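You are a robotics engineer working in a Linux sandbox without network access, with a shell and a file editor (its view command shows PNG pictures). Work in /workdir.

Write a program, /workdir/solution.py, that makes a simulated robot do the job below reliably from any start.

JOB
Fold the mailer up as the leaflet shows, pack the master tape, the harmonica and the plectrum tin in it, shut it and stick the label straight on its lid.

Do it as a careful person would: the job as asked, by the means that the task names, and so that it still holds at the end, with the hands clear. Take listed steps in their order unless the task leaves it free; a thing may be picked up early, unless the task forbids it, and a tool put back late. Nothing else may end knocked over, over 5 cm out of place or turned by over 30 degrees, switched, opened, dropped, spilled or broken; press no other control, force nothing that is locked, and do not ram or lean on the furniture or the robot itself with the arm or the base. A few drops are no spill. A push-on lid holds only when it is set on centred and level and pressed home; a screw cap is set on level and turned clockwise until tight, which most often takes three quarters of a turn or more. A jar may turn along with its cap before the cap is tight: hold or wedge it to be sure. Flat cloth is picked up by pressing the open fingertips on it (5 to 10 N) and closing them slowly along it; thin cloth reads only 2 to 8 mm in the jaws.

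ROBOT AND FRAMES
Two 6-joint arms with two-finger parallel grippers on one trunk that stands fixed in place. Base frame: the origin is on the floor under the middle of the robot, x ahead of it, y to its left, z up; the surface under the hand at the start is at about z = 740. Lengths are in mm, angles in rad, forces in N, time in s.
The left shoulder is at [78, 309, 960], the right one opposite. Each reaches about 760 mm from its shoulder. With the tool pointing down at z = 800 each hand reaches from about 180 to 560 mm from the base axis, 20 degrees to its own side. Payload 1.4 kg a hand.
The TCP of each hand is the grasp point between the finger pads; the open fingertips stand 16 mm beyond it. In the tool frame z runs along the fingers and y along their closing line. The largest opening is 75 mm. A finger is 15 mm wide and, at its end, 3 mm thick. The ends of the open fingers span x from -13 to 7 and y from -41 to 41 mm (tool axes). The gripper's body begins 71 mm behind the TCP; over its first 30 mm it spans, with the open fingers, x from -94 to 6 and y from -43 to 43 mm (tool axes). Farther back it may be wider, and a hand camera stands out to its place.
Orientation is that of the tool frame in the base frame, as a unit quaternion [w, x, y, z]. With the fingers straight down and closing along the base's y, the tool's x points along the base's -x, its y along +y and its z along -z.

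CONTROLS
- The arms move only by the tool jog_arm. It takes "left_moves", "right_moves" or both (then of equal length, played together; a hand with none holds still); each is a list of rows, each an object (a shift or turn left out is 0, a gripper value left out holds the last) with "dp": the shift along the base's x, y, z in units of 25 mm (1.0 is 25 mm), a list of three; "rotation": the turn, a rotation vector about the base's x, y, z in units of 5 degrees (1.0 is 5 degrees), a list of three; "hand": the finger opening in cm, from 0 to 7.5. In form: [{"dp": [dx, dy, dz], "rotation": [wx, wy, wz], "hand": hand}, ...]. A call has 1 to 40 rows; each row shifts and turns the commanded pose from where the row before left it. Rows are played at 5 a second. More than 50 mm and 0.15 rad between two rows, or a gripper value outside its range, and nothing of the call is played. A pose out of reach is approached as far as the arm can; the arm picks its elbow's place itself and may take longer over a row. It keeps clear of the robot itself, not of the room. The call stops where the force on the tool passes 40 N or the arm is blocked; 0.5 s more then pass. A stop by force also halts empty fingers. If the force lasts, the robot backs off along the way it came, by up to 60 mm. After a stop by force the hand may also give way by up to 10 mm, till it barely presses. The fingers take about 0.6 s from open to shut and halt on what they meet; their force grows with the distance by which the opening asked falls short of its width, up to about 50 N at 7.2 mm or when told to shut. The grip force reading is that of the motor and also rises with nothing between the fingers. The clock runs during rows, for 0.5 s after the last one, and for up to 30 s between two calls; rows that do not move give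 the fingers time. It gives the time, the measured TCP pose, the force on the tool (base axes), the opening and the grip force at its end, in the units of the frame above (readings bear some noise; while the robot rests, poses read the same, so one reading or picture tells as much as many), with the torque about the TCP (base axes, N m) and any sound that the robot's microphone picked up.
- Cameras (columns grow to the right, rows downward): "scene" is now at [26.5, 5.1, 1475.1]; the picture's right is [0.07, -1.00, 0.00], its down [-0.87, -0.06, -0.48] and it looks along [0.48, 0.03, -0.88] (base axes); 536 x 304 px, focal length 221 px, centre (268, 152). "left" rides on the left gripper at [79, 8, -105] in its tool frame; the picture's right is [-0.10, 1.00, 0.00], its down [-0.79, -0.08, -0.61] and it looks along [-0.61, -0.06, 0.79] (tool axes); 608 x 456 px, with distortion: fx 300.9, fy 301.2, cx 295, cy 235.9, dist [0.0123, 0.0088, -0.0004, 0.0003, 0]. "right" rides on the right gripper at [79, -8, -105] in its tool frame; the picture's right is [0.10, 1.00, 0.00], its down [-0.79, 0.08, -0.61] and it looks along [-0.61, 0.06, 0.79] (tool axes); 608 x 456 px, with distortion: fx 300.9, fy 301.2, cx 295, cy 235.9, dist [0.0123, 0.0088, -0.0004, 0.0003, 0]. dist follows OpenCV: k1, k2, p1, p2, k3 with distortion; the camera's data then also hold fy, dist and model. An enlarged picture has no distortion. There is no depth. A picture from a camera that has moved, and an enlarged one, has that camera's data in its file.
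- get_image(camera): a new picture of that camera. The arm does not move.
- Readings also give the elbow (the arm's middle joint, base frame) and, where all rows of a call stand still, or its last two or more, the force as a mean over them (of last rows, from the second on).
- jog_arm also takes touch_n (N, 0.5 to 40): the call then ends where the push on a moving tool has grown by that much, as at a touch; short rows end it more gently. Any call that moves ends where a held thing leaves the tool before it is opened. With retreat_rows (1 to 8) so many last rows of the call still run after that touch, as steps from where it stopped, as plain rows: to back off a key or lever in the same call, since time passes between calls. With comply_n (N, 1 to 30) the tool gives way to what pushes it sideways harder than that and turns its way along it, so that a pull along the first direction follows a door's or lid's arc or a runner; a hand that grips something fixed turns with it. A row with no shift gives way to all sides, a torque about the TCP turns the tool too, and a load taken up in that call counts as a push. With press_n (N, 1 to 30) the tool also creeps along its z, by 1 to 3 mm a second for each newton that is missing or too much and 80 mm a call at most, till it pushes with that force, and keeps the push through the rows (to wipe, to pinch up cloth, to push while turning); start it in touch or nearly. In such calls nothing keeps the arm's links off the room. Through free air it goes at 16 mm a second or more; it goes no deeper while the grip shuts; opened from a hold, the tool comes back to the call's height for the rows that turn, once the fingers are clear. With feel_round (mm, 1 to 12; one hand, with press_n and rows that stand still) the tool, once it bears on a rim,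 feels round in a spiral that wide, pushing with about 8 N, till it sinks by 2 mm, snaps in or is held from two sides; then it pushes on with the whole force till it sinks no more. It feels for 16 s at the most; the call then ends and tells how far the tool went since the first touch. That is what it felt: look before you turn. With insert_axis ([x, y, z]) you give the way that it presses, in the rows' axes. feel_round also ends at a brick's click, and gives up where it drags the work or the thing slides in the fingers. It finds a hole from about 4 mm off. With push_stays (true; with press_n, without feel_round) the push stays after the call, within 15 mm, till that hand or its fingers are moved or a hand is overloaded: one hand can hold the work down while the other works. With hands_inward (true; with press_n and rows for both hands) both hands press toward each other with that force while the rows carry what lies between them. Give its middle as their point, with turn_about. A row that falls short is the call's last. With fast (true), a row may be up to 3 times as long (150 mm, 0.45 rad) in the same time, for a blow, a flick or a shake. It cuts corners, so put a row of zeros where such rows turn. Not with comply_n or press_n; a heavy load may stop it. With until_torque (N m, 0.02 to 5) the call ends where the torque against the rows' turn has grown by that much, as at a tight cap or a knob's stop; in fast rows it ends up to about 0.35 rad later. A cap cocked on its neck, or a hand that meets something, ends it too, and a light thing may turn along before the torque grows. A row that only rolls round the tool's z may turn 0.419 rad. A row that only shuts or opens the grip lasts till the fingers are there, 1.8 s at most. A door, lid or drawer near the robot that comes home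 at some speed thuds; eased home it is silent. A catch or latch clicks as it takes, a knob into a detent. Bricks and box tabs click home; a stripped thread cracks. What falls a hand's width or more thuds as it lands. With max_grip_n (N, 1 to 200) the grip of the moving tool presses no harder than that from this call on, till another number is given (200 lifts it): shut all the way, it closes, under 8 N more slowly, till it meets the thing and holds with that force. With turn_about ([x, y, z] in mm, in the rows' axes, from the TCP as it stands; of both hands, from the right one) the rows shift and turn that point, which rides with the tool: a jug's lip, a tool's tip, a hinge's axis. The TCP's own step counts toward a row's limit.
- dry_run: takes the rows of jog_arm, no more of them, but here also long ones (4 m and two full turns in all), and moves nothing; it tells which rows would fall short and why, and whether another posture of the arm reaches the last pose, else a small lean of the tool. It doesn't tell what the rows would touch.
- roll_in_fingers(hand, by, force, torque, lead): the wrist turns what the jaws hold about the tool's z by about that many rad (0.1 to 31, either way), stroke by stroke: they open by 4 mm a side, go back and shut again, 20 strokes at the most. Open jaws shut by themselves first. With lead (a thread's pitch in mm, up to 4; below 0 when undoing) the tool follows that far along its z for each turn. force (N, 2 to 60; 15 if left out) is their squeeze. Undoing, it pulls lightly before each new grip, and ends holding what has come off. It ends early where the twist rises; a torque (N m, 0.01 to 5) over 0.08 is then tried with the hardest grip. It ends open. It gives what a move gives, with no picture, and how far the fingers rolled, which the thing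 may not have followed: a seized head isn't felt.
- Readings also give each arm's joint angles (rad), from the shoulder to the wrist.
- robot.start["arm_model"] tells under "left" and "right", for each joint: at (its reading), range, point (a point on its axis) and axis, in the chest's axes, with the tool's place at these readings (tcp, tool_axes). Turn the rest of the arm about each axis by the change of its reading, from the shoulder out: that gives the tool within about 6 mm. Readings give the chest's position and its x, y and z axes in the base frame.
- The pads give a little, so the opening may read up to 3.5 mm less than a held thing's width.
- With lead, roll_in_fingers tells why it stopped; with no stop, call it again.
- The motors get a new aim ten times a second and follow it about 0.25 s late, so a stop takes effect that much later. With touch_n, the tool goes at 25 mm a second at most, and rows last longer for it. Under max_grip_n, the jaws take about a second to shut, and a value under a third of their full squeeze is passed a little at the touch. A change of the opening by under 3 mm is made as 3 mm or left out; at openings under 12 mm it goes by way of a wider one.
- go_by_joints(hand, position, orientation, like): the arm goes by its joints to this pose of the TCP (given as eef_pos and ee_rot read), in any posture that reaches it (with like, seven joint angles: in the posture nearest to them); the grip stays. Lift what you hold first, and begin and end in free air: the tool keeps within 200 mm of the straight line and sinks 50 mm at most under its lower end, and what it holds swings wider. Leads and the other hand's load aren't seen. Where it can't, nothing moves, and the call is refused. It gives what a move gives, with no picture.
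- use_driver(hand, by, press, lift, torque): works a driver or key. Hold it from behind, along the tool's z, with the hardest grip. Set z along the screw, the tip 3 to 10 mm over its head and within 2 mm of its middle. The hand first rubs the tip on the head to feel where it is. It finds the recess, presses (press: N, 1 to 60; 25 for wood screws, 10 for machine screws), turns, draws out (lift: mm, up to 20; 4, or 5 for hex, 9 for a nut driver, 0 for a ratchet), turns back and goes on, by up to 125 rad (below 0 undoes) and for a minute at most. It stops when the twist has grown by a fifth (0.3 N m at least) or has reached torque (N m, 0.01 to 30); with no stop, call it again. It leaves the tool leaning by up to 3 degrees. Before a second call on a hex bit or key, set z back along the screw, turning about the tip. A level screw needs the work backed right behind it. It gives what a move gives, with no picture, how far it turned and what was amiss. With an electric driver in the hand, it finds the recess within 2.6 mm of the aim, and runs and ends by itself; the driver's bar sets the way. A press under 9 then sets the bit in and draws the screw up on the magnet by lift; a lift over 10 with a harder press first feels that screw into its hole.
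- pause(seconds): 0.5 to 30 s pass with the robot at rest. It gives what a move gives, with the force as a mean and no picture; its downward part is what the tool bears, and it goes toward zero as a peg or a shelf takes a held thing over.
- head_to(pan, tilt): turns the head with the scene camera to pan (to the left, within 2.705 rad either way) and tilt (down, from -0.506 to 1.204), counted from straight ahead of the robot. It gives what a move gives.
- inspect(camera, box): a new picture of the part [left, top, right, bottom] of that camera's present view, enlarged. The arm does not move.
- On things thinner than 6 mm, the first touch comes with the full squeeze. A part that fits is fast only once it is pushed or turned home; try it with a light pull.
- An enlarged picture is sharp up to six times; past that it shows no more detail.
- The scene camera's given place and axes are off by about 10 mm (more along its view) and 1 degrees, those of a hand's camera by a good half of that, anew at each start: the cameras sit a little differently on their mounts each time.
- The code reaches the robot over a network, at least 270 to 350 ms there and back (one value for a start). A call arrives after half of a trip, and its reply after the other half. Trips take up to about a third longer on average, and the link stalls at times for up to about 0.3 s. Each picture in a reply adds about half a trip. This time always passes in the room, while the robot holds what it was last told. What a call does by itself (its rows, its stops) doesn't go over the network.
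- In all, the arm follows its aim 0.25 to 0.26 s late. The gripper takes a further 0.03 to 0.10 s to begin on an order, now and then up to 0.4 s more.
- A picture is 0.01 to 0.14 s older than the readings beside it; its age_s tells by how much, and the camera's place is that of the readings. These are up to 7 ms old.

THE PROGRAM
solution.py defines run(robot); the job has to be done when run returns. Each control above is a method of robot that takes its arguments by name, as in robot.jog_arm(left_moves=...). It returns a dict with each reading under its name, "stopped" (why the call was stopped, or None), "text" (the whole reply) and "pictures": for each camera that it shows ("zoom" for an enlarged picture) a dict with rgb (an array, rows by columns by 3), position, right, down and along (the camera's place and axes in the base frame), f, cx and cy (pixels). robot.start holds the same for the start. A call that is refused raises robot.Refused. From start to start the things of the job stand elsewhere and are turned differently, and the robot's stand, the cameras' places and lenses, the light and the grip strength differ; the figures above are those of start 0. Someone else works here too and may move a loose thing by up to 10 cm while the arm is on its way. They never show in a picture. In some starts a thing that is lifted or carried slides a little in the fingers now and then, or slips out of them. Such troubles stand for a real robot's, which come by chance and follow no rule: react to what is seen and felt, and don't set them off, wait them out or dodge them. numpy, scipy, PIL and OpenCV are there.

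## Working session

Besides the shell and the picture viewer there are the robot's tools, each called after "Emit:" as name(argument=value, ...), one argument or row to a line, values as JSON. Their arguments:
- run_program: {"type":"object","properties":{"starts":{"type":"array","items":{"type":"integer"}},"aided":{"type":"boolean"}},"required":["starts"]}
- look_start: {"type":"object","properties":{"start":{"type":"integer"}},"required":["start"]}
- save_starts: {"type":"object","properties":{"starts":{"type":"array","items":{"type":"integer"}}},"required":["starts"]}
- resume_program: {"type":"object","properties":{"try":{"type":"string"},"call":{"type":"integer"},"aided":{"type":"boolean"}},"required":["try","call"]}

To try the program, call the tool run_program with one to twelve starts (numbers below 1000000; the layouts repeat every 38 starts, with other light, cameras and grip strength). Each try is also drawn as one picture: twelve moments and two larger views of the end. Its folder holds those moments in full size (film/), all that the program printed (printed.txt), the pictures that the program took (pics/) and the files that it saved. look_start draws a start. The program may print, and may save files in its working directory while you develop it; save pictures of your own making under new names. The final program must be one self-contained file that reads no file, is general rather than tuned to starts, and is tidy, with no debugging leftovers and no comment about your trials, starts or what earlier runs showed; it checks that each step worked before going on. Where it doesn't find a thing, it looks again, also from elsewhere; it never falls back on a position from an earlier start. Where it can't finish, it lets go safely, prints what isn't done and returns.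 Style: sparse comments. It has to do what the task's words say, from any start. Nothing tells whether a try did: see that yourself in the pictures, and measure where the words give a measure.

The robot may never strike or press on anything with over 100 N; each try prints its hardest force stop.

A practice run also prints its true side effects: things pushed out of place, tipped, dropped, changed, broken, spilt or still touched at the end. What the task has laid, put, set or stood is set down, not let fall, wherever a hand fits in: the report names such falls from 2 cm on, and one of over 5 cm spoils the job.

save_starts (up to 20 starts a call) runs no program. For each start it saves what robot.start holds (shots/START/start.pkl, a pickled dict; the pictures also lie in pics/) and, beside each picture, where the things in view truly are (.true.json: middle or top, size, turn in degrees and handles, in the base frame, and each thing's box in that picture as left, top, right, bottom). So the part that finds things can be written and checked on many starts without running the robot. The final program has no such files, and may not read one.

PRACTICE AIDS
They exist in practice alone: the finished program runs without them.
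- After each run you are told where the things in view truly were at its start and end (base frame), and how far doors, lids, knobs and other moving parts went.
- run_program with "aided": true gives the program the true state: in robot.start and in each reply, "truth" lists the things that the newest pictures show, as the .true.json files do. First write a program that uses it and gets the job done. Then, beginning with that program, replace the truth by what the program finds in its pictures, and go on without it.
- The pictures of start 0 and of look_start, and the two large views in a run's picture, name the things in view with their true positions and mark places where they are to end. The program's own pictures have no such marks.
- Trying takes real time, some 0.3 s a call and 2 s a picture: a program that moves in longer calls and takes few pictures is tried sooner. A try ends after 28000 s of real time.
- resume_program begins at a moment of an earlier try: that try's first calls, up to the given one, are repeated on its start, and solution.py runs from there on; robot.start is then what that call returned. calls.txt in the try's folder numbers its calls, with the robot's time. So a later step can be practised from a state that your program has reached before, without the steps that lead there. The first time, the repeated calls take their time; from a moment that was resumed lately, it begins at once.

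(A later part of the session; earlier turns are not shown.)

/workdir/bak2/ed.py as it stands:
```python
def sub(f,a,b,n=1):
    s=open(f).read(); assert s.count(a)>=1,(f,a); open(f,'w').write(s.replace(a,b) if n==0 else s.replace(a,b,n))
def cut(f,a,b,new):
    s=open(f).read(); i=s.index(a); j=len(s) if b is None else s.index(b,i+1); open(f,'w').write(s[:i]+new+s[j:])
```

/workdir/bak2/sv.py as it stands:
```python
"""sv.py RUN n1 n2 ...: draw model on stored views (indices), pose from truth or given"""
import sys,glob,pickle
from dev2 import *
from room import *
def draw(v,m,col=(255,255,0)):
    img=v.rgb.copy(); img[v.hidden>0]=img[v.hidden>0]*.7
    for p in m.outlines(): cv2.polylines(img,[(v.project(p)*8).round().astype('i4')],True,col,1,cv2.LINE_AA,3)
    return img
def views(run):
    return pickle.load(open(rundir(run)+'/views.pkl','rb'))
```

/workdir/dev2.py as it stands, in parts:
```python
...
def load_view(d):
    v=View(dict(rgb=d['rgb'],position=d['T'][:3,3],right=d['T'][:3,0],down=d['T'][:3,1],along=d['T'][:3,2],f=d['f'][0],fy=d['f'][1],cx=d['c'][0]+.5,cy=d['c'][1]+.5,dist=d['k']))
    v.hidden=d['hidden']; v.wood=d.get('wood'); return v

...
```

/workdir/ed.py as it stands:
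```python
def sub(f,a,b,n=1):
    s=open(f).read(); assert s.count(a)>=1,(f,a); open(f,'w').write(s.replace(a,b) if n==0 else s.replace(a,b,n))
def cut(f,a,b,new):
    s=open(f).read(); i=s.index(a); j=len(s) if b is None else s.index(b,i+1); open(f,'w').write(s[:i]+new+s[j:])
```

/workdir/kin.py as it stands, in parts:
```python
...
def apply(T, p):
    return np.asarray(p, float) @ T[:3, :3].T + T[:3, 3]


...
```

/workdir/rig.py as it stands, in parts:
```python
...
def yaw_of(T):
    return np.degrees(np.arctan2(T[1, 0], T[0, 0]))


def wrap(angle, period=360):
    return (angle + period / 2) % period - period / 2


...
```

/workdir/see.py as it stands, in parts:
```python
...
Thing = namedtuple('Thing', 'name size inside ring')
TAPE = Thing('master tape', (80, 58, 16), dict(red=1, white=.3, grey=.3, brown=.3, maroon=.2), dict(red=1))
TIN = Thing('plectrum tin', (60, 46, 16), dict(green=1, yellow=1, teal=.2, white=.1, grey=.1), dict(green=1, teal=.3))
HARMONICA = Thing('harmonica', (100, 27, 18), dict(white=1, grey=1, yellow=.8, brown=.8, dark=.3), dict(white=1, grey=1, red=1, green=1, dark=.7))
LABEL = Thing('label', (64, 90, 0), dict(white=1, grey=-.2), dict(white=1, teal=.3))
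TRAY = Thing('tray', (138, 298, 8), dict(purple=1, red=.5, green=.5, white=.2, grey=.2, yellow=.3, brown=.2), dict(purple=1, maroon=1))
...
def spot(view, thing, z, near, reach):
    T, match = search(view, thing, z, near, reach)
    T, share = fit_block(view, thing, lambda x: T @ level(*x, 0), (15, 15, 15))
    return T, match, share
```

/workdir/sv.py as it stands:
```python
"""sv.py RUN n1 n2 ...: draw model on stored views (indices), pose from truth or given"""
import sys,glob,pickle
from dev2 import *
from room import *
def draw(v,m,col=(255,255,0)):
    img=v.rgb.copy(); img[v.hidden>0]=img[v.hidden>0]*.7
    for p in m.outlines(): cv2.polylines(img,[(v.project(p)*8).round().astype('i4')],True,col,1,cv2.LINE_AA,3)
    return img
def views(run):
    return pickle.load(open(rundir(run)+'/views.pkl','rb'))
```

View /workdir/view/a.png

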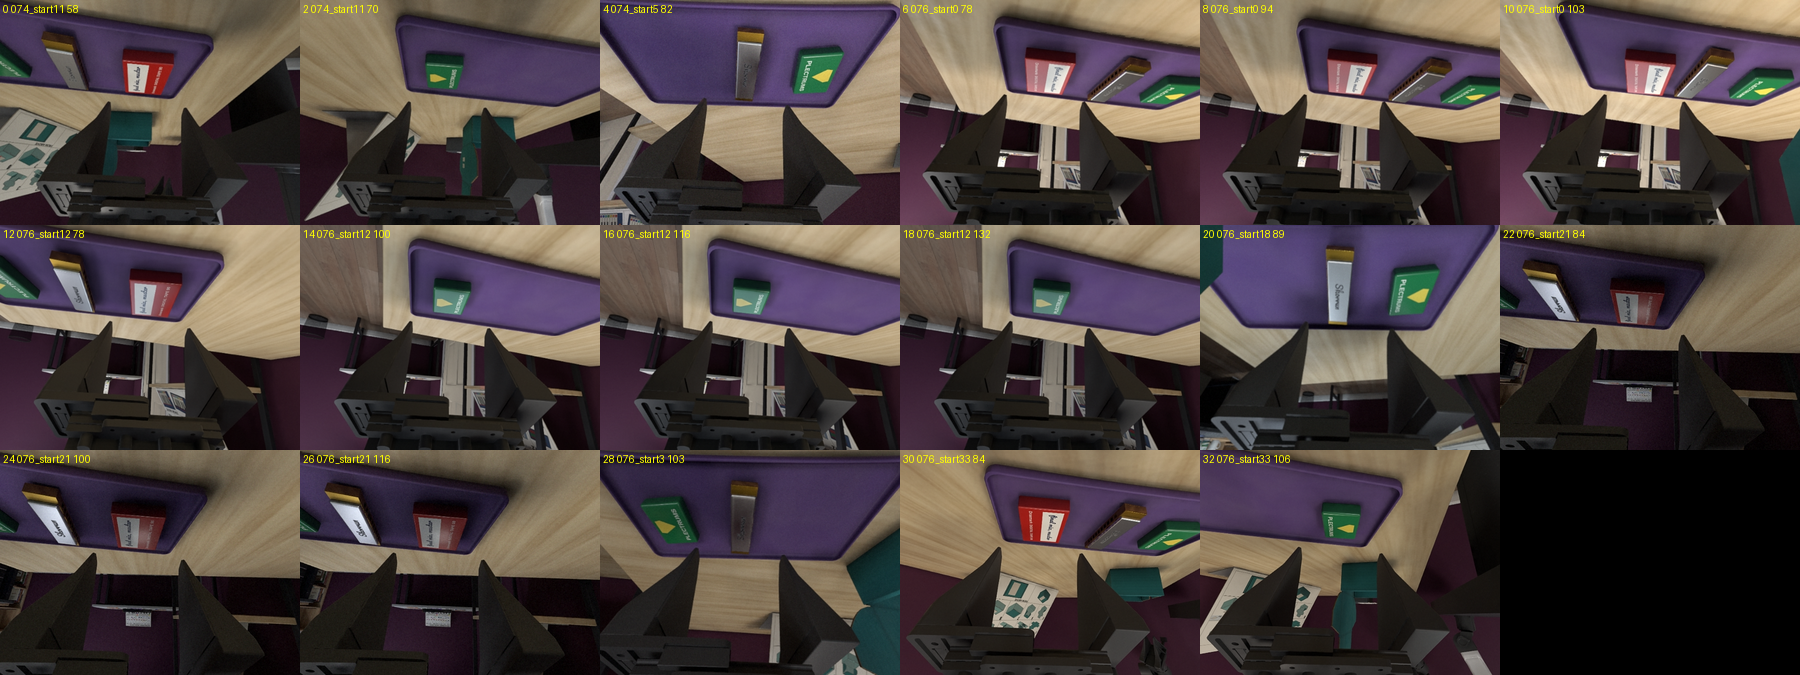

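```bash
cd /workdir; python3 - <<'E'
from ed import *
cut('see.py',"TAPE = Thing(","LABEL = Thing(",'''GROUND = dict(other=1, purple=0, wood=0, dark=.3, brown=.3, maroon=.3)
TAPE = Thing('master tape', (80, 58, 16), dict(red=1, maroon=.8, white=.4, grey=.4, brown=.3), dict(GROUND, maroon=.7))
TIN = Thing('plectrum tin', (60, 46, 16), dict(green=1, yellow=1, teal=.7, white=.1, grey=.1), GROUND)
HARMONICA = Thing('harmonica', (100, 27, 18), dict(white=1, grey=1, yellow=.8, brown=.8, dark=.3), dict(GROUND, dark=.7))
''')
E
cat > b2.py <<'E'
from sv import *
import see
out=pickle.load(open('/tmp/items.pkl','rb'))
for kind,run,i,d in out:
    v=load_view(d); t=d['truth']; H=d['arms'][1][0]; aim=apply(H,(0,0,90)); o=[]
    for th in (TAPE,HARMONICA,TIN):
        c=np.array(t[th.name]['centre']); T,match,share=spot(v,th,752,aim,130)
        near=np.linalg.norm(c[:2]-aim[:2])
        o.append(f"{th.name[:4]}{'*' if near<40 else ' '} d{near:3.0f} m{match:.2f} s{share:.2f} e{np.linalg.norm(T[:2,3]-c[:2]):3.0f} y{wrap(yaw_of(T)-t[th.name]['yaw'],90):3.0f}")
    print(run[1:],i,' | '.join(o))
E
timeout 500 python3 b2.py | awk 'NR%2==1 || /start(11|5|18|3|33) /'
```

```text
74_start11 58 mast* d 25 m0.65 s1.00 e 20 y -1 | harm  d119 m0.89 s0.33 e 17 y -3 | plec  d206 m0.00 s0.00 e102 y-12
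74_start11 64 mast  d275 m0.00 s0.00 e406 y-13 | harm* d 26 m0.76 s0.93 e 20 y -1 | plec  d110 m0.85 s0.97 e 20 y -2
74_start11 70 mast  d310 m0.00 s0.00 e427 y-13 | harm  d305 m0.00 s0.00 e456 y 41 | plec* d 30 m0.78 s1.00 e 22 y -1
74_start5 76 mast* d 21 m0.63 s1.00 e 20 y -1 | harm  d117 m0.78 s0.58 e 21 y -0 | plec  d203 m0.00 s0.00 e210 y 22
74_start5 82 mast  d395 m0.00 s0.00 e253 y-24 | harm* d 25 m0.80 s0.96 e 22 y -1 | plec  d108 m0.84 s0.77 e 22 y  1
74_start5 88 mast  d330 m0.00 s0.00 e176 y-24 | harm  d331 m0.00 s0.00 e221 y 13 | plec* d 21 m0.79 s0.97 e 21 y -1
76_start0 78 mast* d 13 m0.57 s1.00 e 13 y -0 | harm  d 94 m0.77 s0.78 e 19 y  0 | plec  d181 m0.00 s0.00 e296 y-18
76_start0 94 mast* d 11 m0.56 s1.00 e 13 y  0 | harm  d 96 m0.76 s0.75 e 19 y  1 | plec  d182 m0.00 s0.00 e293 y-36
76_start0 103 mast* d 16 m0.52 s0.99 e 15 y -1 | harm  d 69 m0.80 s0.86 e 21 y  1 | plec  d153 m0.36 s1.00 e 23 y  0
76_start12 78 mast* d 10 m0.60 s1.00 e 11 y  1 | harm  d104 m0.85 s0.54 e  8 y -1 | plec  d191 m0.00 s0.00 e149 y 38
76_start12 100 mast  d353 m0.00 s0.00 e264 y  3 | harm  d351 m0.00 s0.00 e233 y-14 | plec* d 10 m0.40 s1.00 e 10 y  1
76_start12 116 mast  d353 m0.00 s0.00 e249 y 15 | harm  d351 m0.00 s0.00 e272 y-32 | plec* d 10 m0.41 s0.93 e  9 y  1
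76_start12 132 mast  d353 m0.00 s0.00 e251 y 15 | harm  d351 m0.00 s0.00 e259 y-32 | plec* d 10 m0.41 s0.90 e 10 y  1
76_start18 78 mast* d 12 m0.61 s1.00 e 12 y -1 | harm  d107 m0.87 s0.30 e  6 y -3 | plec  d195 m0.25 s0.23 e224 y 24
76_start18 89 mast  d255 m0.00 s0.00 e178 y  8 | harm* d 21 m0.86 s0.97 e 15 y -0 | plec  d 89 m0.76 s0.87 e 14 y  1
76_start18 100 mast  d276 m0.00 s0.00 e441 y 32 | harm  d271 m0.00 s0.00 e357 y -4 | plec* d 14 m0.78 s0.98 e 13 y -1
76_start21 84 mast* d 12 m0.43 s1.00 e 10 y -0 | harm  d108 m0.83 s0.33 e 11 y -3 | plec  d196 m0.00 s0.00 e100 y-14
76_start21 100 mast* d 11 m0.41 s1.00 e  9 y -0 | harm  d106 m0.83 s0.39 e 10 y -3 | plec  d193 m0.00 s0.00 e100 y-14
76_start21 116 mast* d  9 m0.43 s1.00 e  9 y -0 | harm  d105 m0.83 s0.51 e 10 y -3 | plec  d192 m0.00 s0.00 e 94 y-44
76_start3 92 mast* d 28 m0.66 s1.00 e 17 y -1 | harm  d 71 m0.88 s0.50 e 20 y -2 | plec  d157 m0.25 s0.45 e298 y-20
76_start3 103 mast  d306 m0.00 s0.00 e448 y  1 | harm* d 17 m0.86 s0.99 e 17 y -1 | plec  d 70 m0.87 s0.98 e 18 y -2
76_start3 114 mast  d392 m0.09 s0.69 e570 y  7 | harm  d389 m0.03 s0.00 e527 y  1 | plec* d 16 m0.80 s1.00 e 18 y -1
76_start33 84 mast* d  8 m0.67 s1.00 e  8 y  1 | harm  d 89 m0.75 s0.29 e 13 y  7 | plec  d176 m0.00 s0.00 e219 y  1
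76_start33 95 mast  d313 m0.00 s0.00 e429 y  1 | harm* d 13 m0.80 s0.99 e  9 y  0 | plec  d 80 m0.85 s0.58 e  7 y  3
76_start33 106 mast  d274 m0.13 s0.62 e233 y 28 | harm  d271 m0.07 s0.43 e346 y 13 | plec* d  9 m0.79 s1.00 e  6 y  0
```

```bash
cd /workdir; for s in 3 18 33; do echo "## $s"; grep -h '^inside\|^label\|^held label\|^FAILED\|^tray\|^reach\|^rim' runs/076_start$s/log.txt | cut -c1-150 | uniq;  sed -n '/== shut/,/== label/p' runs/076_start$s/log.txt | grep '^locate' | cut -c1-150; done
```

```text
## 3
inside master tape [  7.6 -44.4   8. ] -172.2 -0.46
reach master tape 3.27
tray [ 60. -30.] 23.86
rim 2.5
inside master tape [0.7 5.9 8. ] -88.09 0.39
inside harmonica [12.5 -7.9 25. ] 97.91 0.21
reach harmonica 25
inside harmonica [ 3.7  6.2 25. ] -172.06 0.66
inside plectrum tin [-44.6   0.6  42. ] 133.94 0.04
reach plectrum tin 25
inside plectrum tin [ 1.3  4.1 42. ] 97.99 0.42
rim 2.5
label [-52.7  12.3  72. ] -171.84 -0.3 0.32
label plan [0.3 1.  0. ] 0.97 (25, 25) 9.41
held label [-7.4 -1.  -1.5] -0.5 1.0 [417.2 -49.4 863.9] -97.91 {'name': 'label', 'centre': [418.0, -33.0, 860.0], 'size': [64.0, 90.0, 0.0], 'yaw': -
held label [-0.3 -1.1 -1.6] -0.03 1.0 [416.9 -56.5 866.6] -97.27 {'name': 'label', 'centre': [418.0, -41.0, 862.0], 'size': [64.0, 90.0, 0.0], 'yaw': 
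label [20.8  1.4 72. ] -179.95 0.75 0.95
locate [415.2 -34.6] -96.85 {} moved [0.6 0.5 0.2] sd [1.1 1.2 0.2] 912 1113
locate [415.  -33.6] -97.17 {'lid': 89, 'tuck': 88} moved [-0.4  0.2 -0.1] sd [1.2 1.4 0.3 0.7 8. ] 975 1200
locate [415.1 -33.6] -97.18 {'lid': 88, 'tuck': 103} moved [-0.4  0.4 -0.2] sd [1.2 1.4 0.3 0.8 8. ] 949 1157
locate [413.4 -33.4] -97.12 {'lid': 89, 'tuck': 75} moved [-0.3 -1.3 -0.1] sd [1.2 1.4 0.3 0.6 1.5] 931 1165
locate [415.4 -33.3] -97.15 {'lid': 59, 'tuck': 62} moved [-0.7  0.6 -0.1] sd [1.3 1.4 0.3 0.7 7.5] 738 1216
locate [414.4 -33.8] -97.18 {'lid': 15, 'tuck': 62} moved [-0.2 -0.3 -0.2] sd [1.3 1.4 0.3 8.  8. ] 715 1191
## 18
inside master tape [ 52.2 -21.6   8. ] 170.65 -0.48
reach master tape 22.2
inside master tape [0.  5.9 8. ] -87.52 0.38
inside harmonica [ 8.4 -7.7 25. ] -93.52 0.19
inside harmonica [ 8.  -6.1 25. ] -93.52 0.19
reach harmonica 6.6
tray [ 20. -30.] 25
rim 2.4
inside harmonica [ 1.7  4.5 25. ] -177.48 0.64
inside plectrum tin [-53.1  28.9  42. ] -93.48 0.04
inside plectrum tin [ 54.8 -32.3  42. ] -105.48 0.05
reach plectrum tin 25
inside plectrum tin [-1.2  0.7 42. ] -87.56 0.35
label [-55.5  14.3  72. ] -176.55 -0.31 0.36
label plan [-0.1  1.   0. ] -1.0 (25, 25) 11.3
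held label [ 0.4  3.7 -1.5] 0.21 0.98 [ 399.7 -126.9  861.8] -104.36 {'name': 'label', 'centre': [410.0, -124.0, 862.0], 'size': [64.0, 90.0, 0.0], 'y
held label [ 1.4 -0.2 -1.5] -0.2 0.98 [ 398.4 -124.5  861.3] -104.44 {'name': 'label', 'centre': [409.0, -121.0, 861.0], 'size': [64.0, 90.0, 0.0], 'y
label [19.5 -1.3 72. ] -179.92 0.73 1.0
locate [ 393.6 -101.5] -104.23 {} moved [ 1.  -0.   0.3] sd [1.1 1.2 0.2] 906 1120
locate [ 395.1 -101. ] -104.6 {'lid': 89, 'tuck': 88} moved [ 0.2  1.3 -0.1] sd [1.2 1.4 0.3 0.6 8. ] 830 1129
locate [ 395.1 -101. ] -104.6 {'lid': 89, 'tuck': 103} moved [ 0.1  1.3 -0.1] sd [1.2 1.4 0.3 0.7 8. ] 814 1107
locate [ 393.2 -100.9] -104.41 {'lid': 89, 'tuck': 71} moved [ 0.5 -0.6  0.1] sd [1.3 1.5 0.4 0.6 2.5] 763 1056
locate [ 395.2 -100. ] -104.59 {'lid': 49, 'tuck': 62} moved [-0.9  1.1 -0.1] sd [1.3 1.4 0.3 0.6 8. ] 643 1196
locate [ 394.9 -101. ] -104.59 {'lid': 15, 'tuck': 62} moved [ 0.2  1.  -0.1] sd [1.2 1.4 0.3 8.  8. ] 616 1136
## 33
inside master tape [-34.1 -38.4   8. ] -149.21 -0.45
inside master tape [-29.2 -48.8   8. ] -173.21 -0.45
reach master tape -82.58
tray [-80.  60.] 25
rim 2.4
inside master tape [0.4 9.5 8. ] -89.24 0.34
inside harmonica [-11.8  -5.9  25. ] 96.76 0.26
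inside harmonica [-11.8  -5.9  25. ] 96.76 0.27
reach harmonica 25
inside harmonica [ 0.9  2.4 25. ] -173.29 0.63
inside plectrum tin [-44.3  -1.3  42. ] -173.29 0.05
reach plectrum tin 25
inside plectrum tin [-1.1  0.9 42. ] -89.3 0.28
rim 2.4
label [-52.8  12.   72. ] -172.77 -0.31 0.33
label plan [0. 1. 0.] -1.0 (25, 25) 9.44
held label [ 0.8 -2.2 -1.5] 0.36 1.0 [ 384.5 -120.8  864.5] -97.04 {'name': 'label', 'centre': [392.0, -127.0, 865.0], 'size': [64.0, 90.0, 0.0], 'yaw
held label [ 0.5 -1.8 -1.5] 0.09 1.0 [ 384.5 -120.5  863.3] -97.3 {'name': 'label', 'centre': [392.0, -127.0, 862.0], 'size': [64.0, 90.0, 0.0], 'yaw'
label [18.1  0.2 72. ] 179.53 0.73 1.0
locate [381.8 -97.7] -96.81 {} moved [ 1.1 -0.   0. ] sd [1.1 1.2 0.2] 952 1180
locate [382.8 -97.3] -97.03 {'lid': 92, 'tuck': 88} moved [ 0.6  0.9 -0.2] sd [1.2 1.4 0.3 1.5 8. ] 866 1104
locate [382.8 -97.1] -97.03 {'lid': 88, 'tuck': 103} moved [ 0.4  0.9 -0.2] sd [1.2 1.4 0.3 0.7 8. ] 898 1129
locate [380.3 -97.5] -97.0 {'lid': 88, 'tuck': 78} moved [ 1.1 -1.5 -0.1] sd [1.2 1.5 0.3 0.6 1.4] 798 1101
locate [383.  -95.9] -97.02 {'lid': 55, 'tuck': 62} moved [-0.8  0.9 -0.2] sd [1.2 1.4 0.3 0.5 7.8] 721 1206
locate [382.3 -97.1] -97.05 {'lid': 15, 'tuck': 62} moved [ 0.5  0.4 -0.2] sd [1.2 1.4 0.3 3.  8. ] 650 1170
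```

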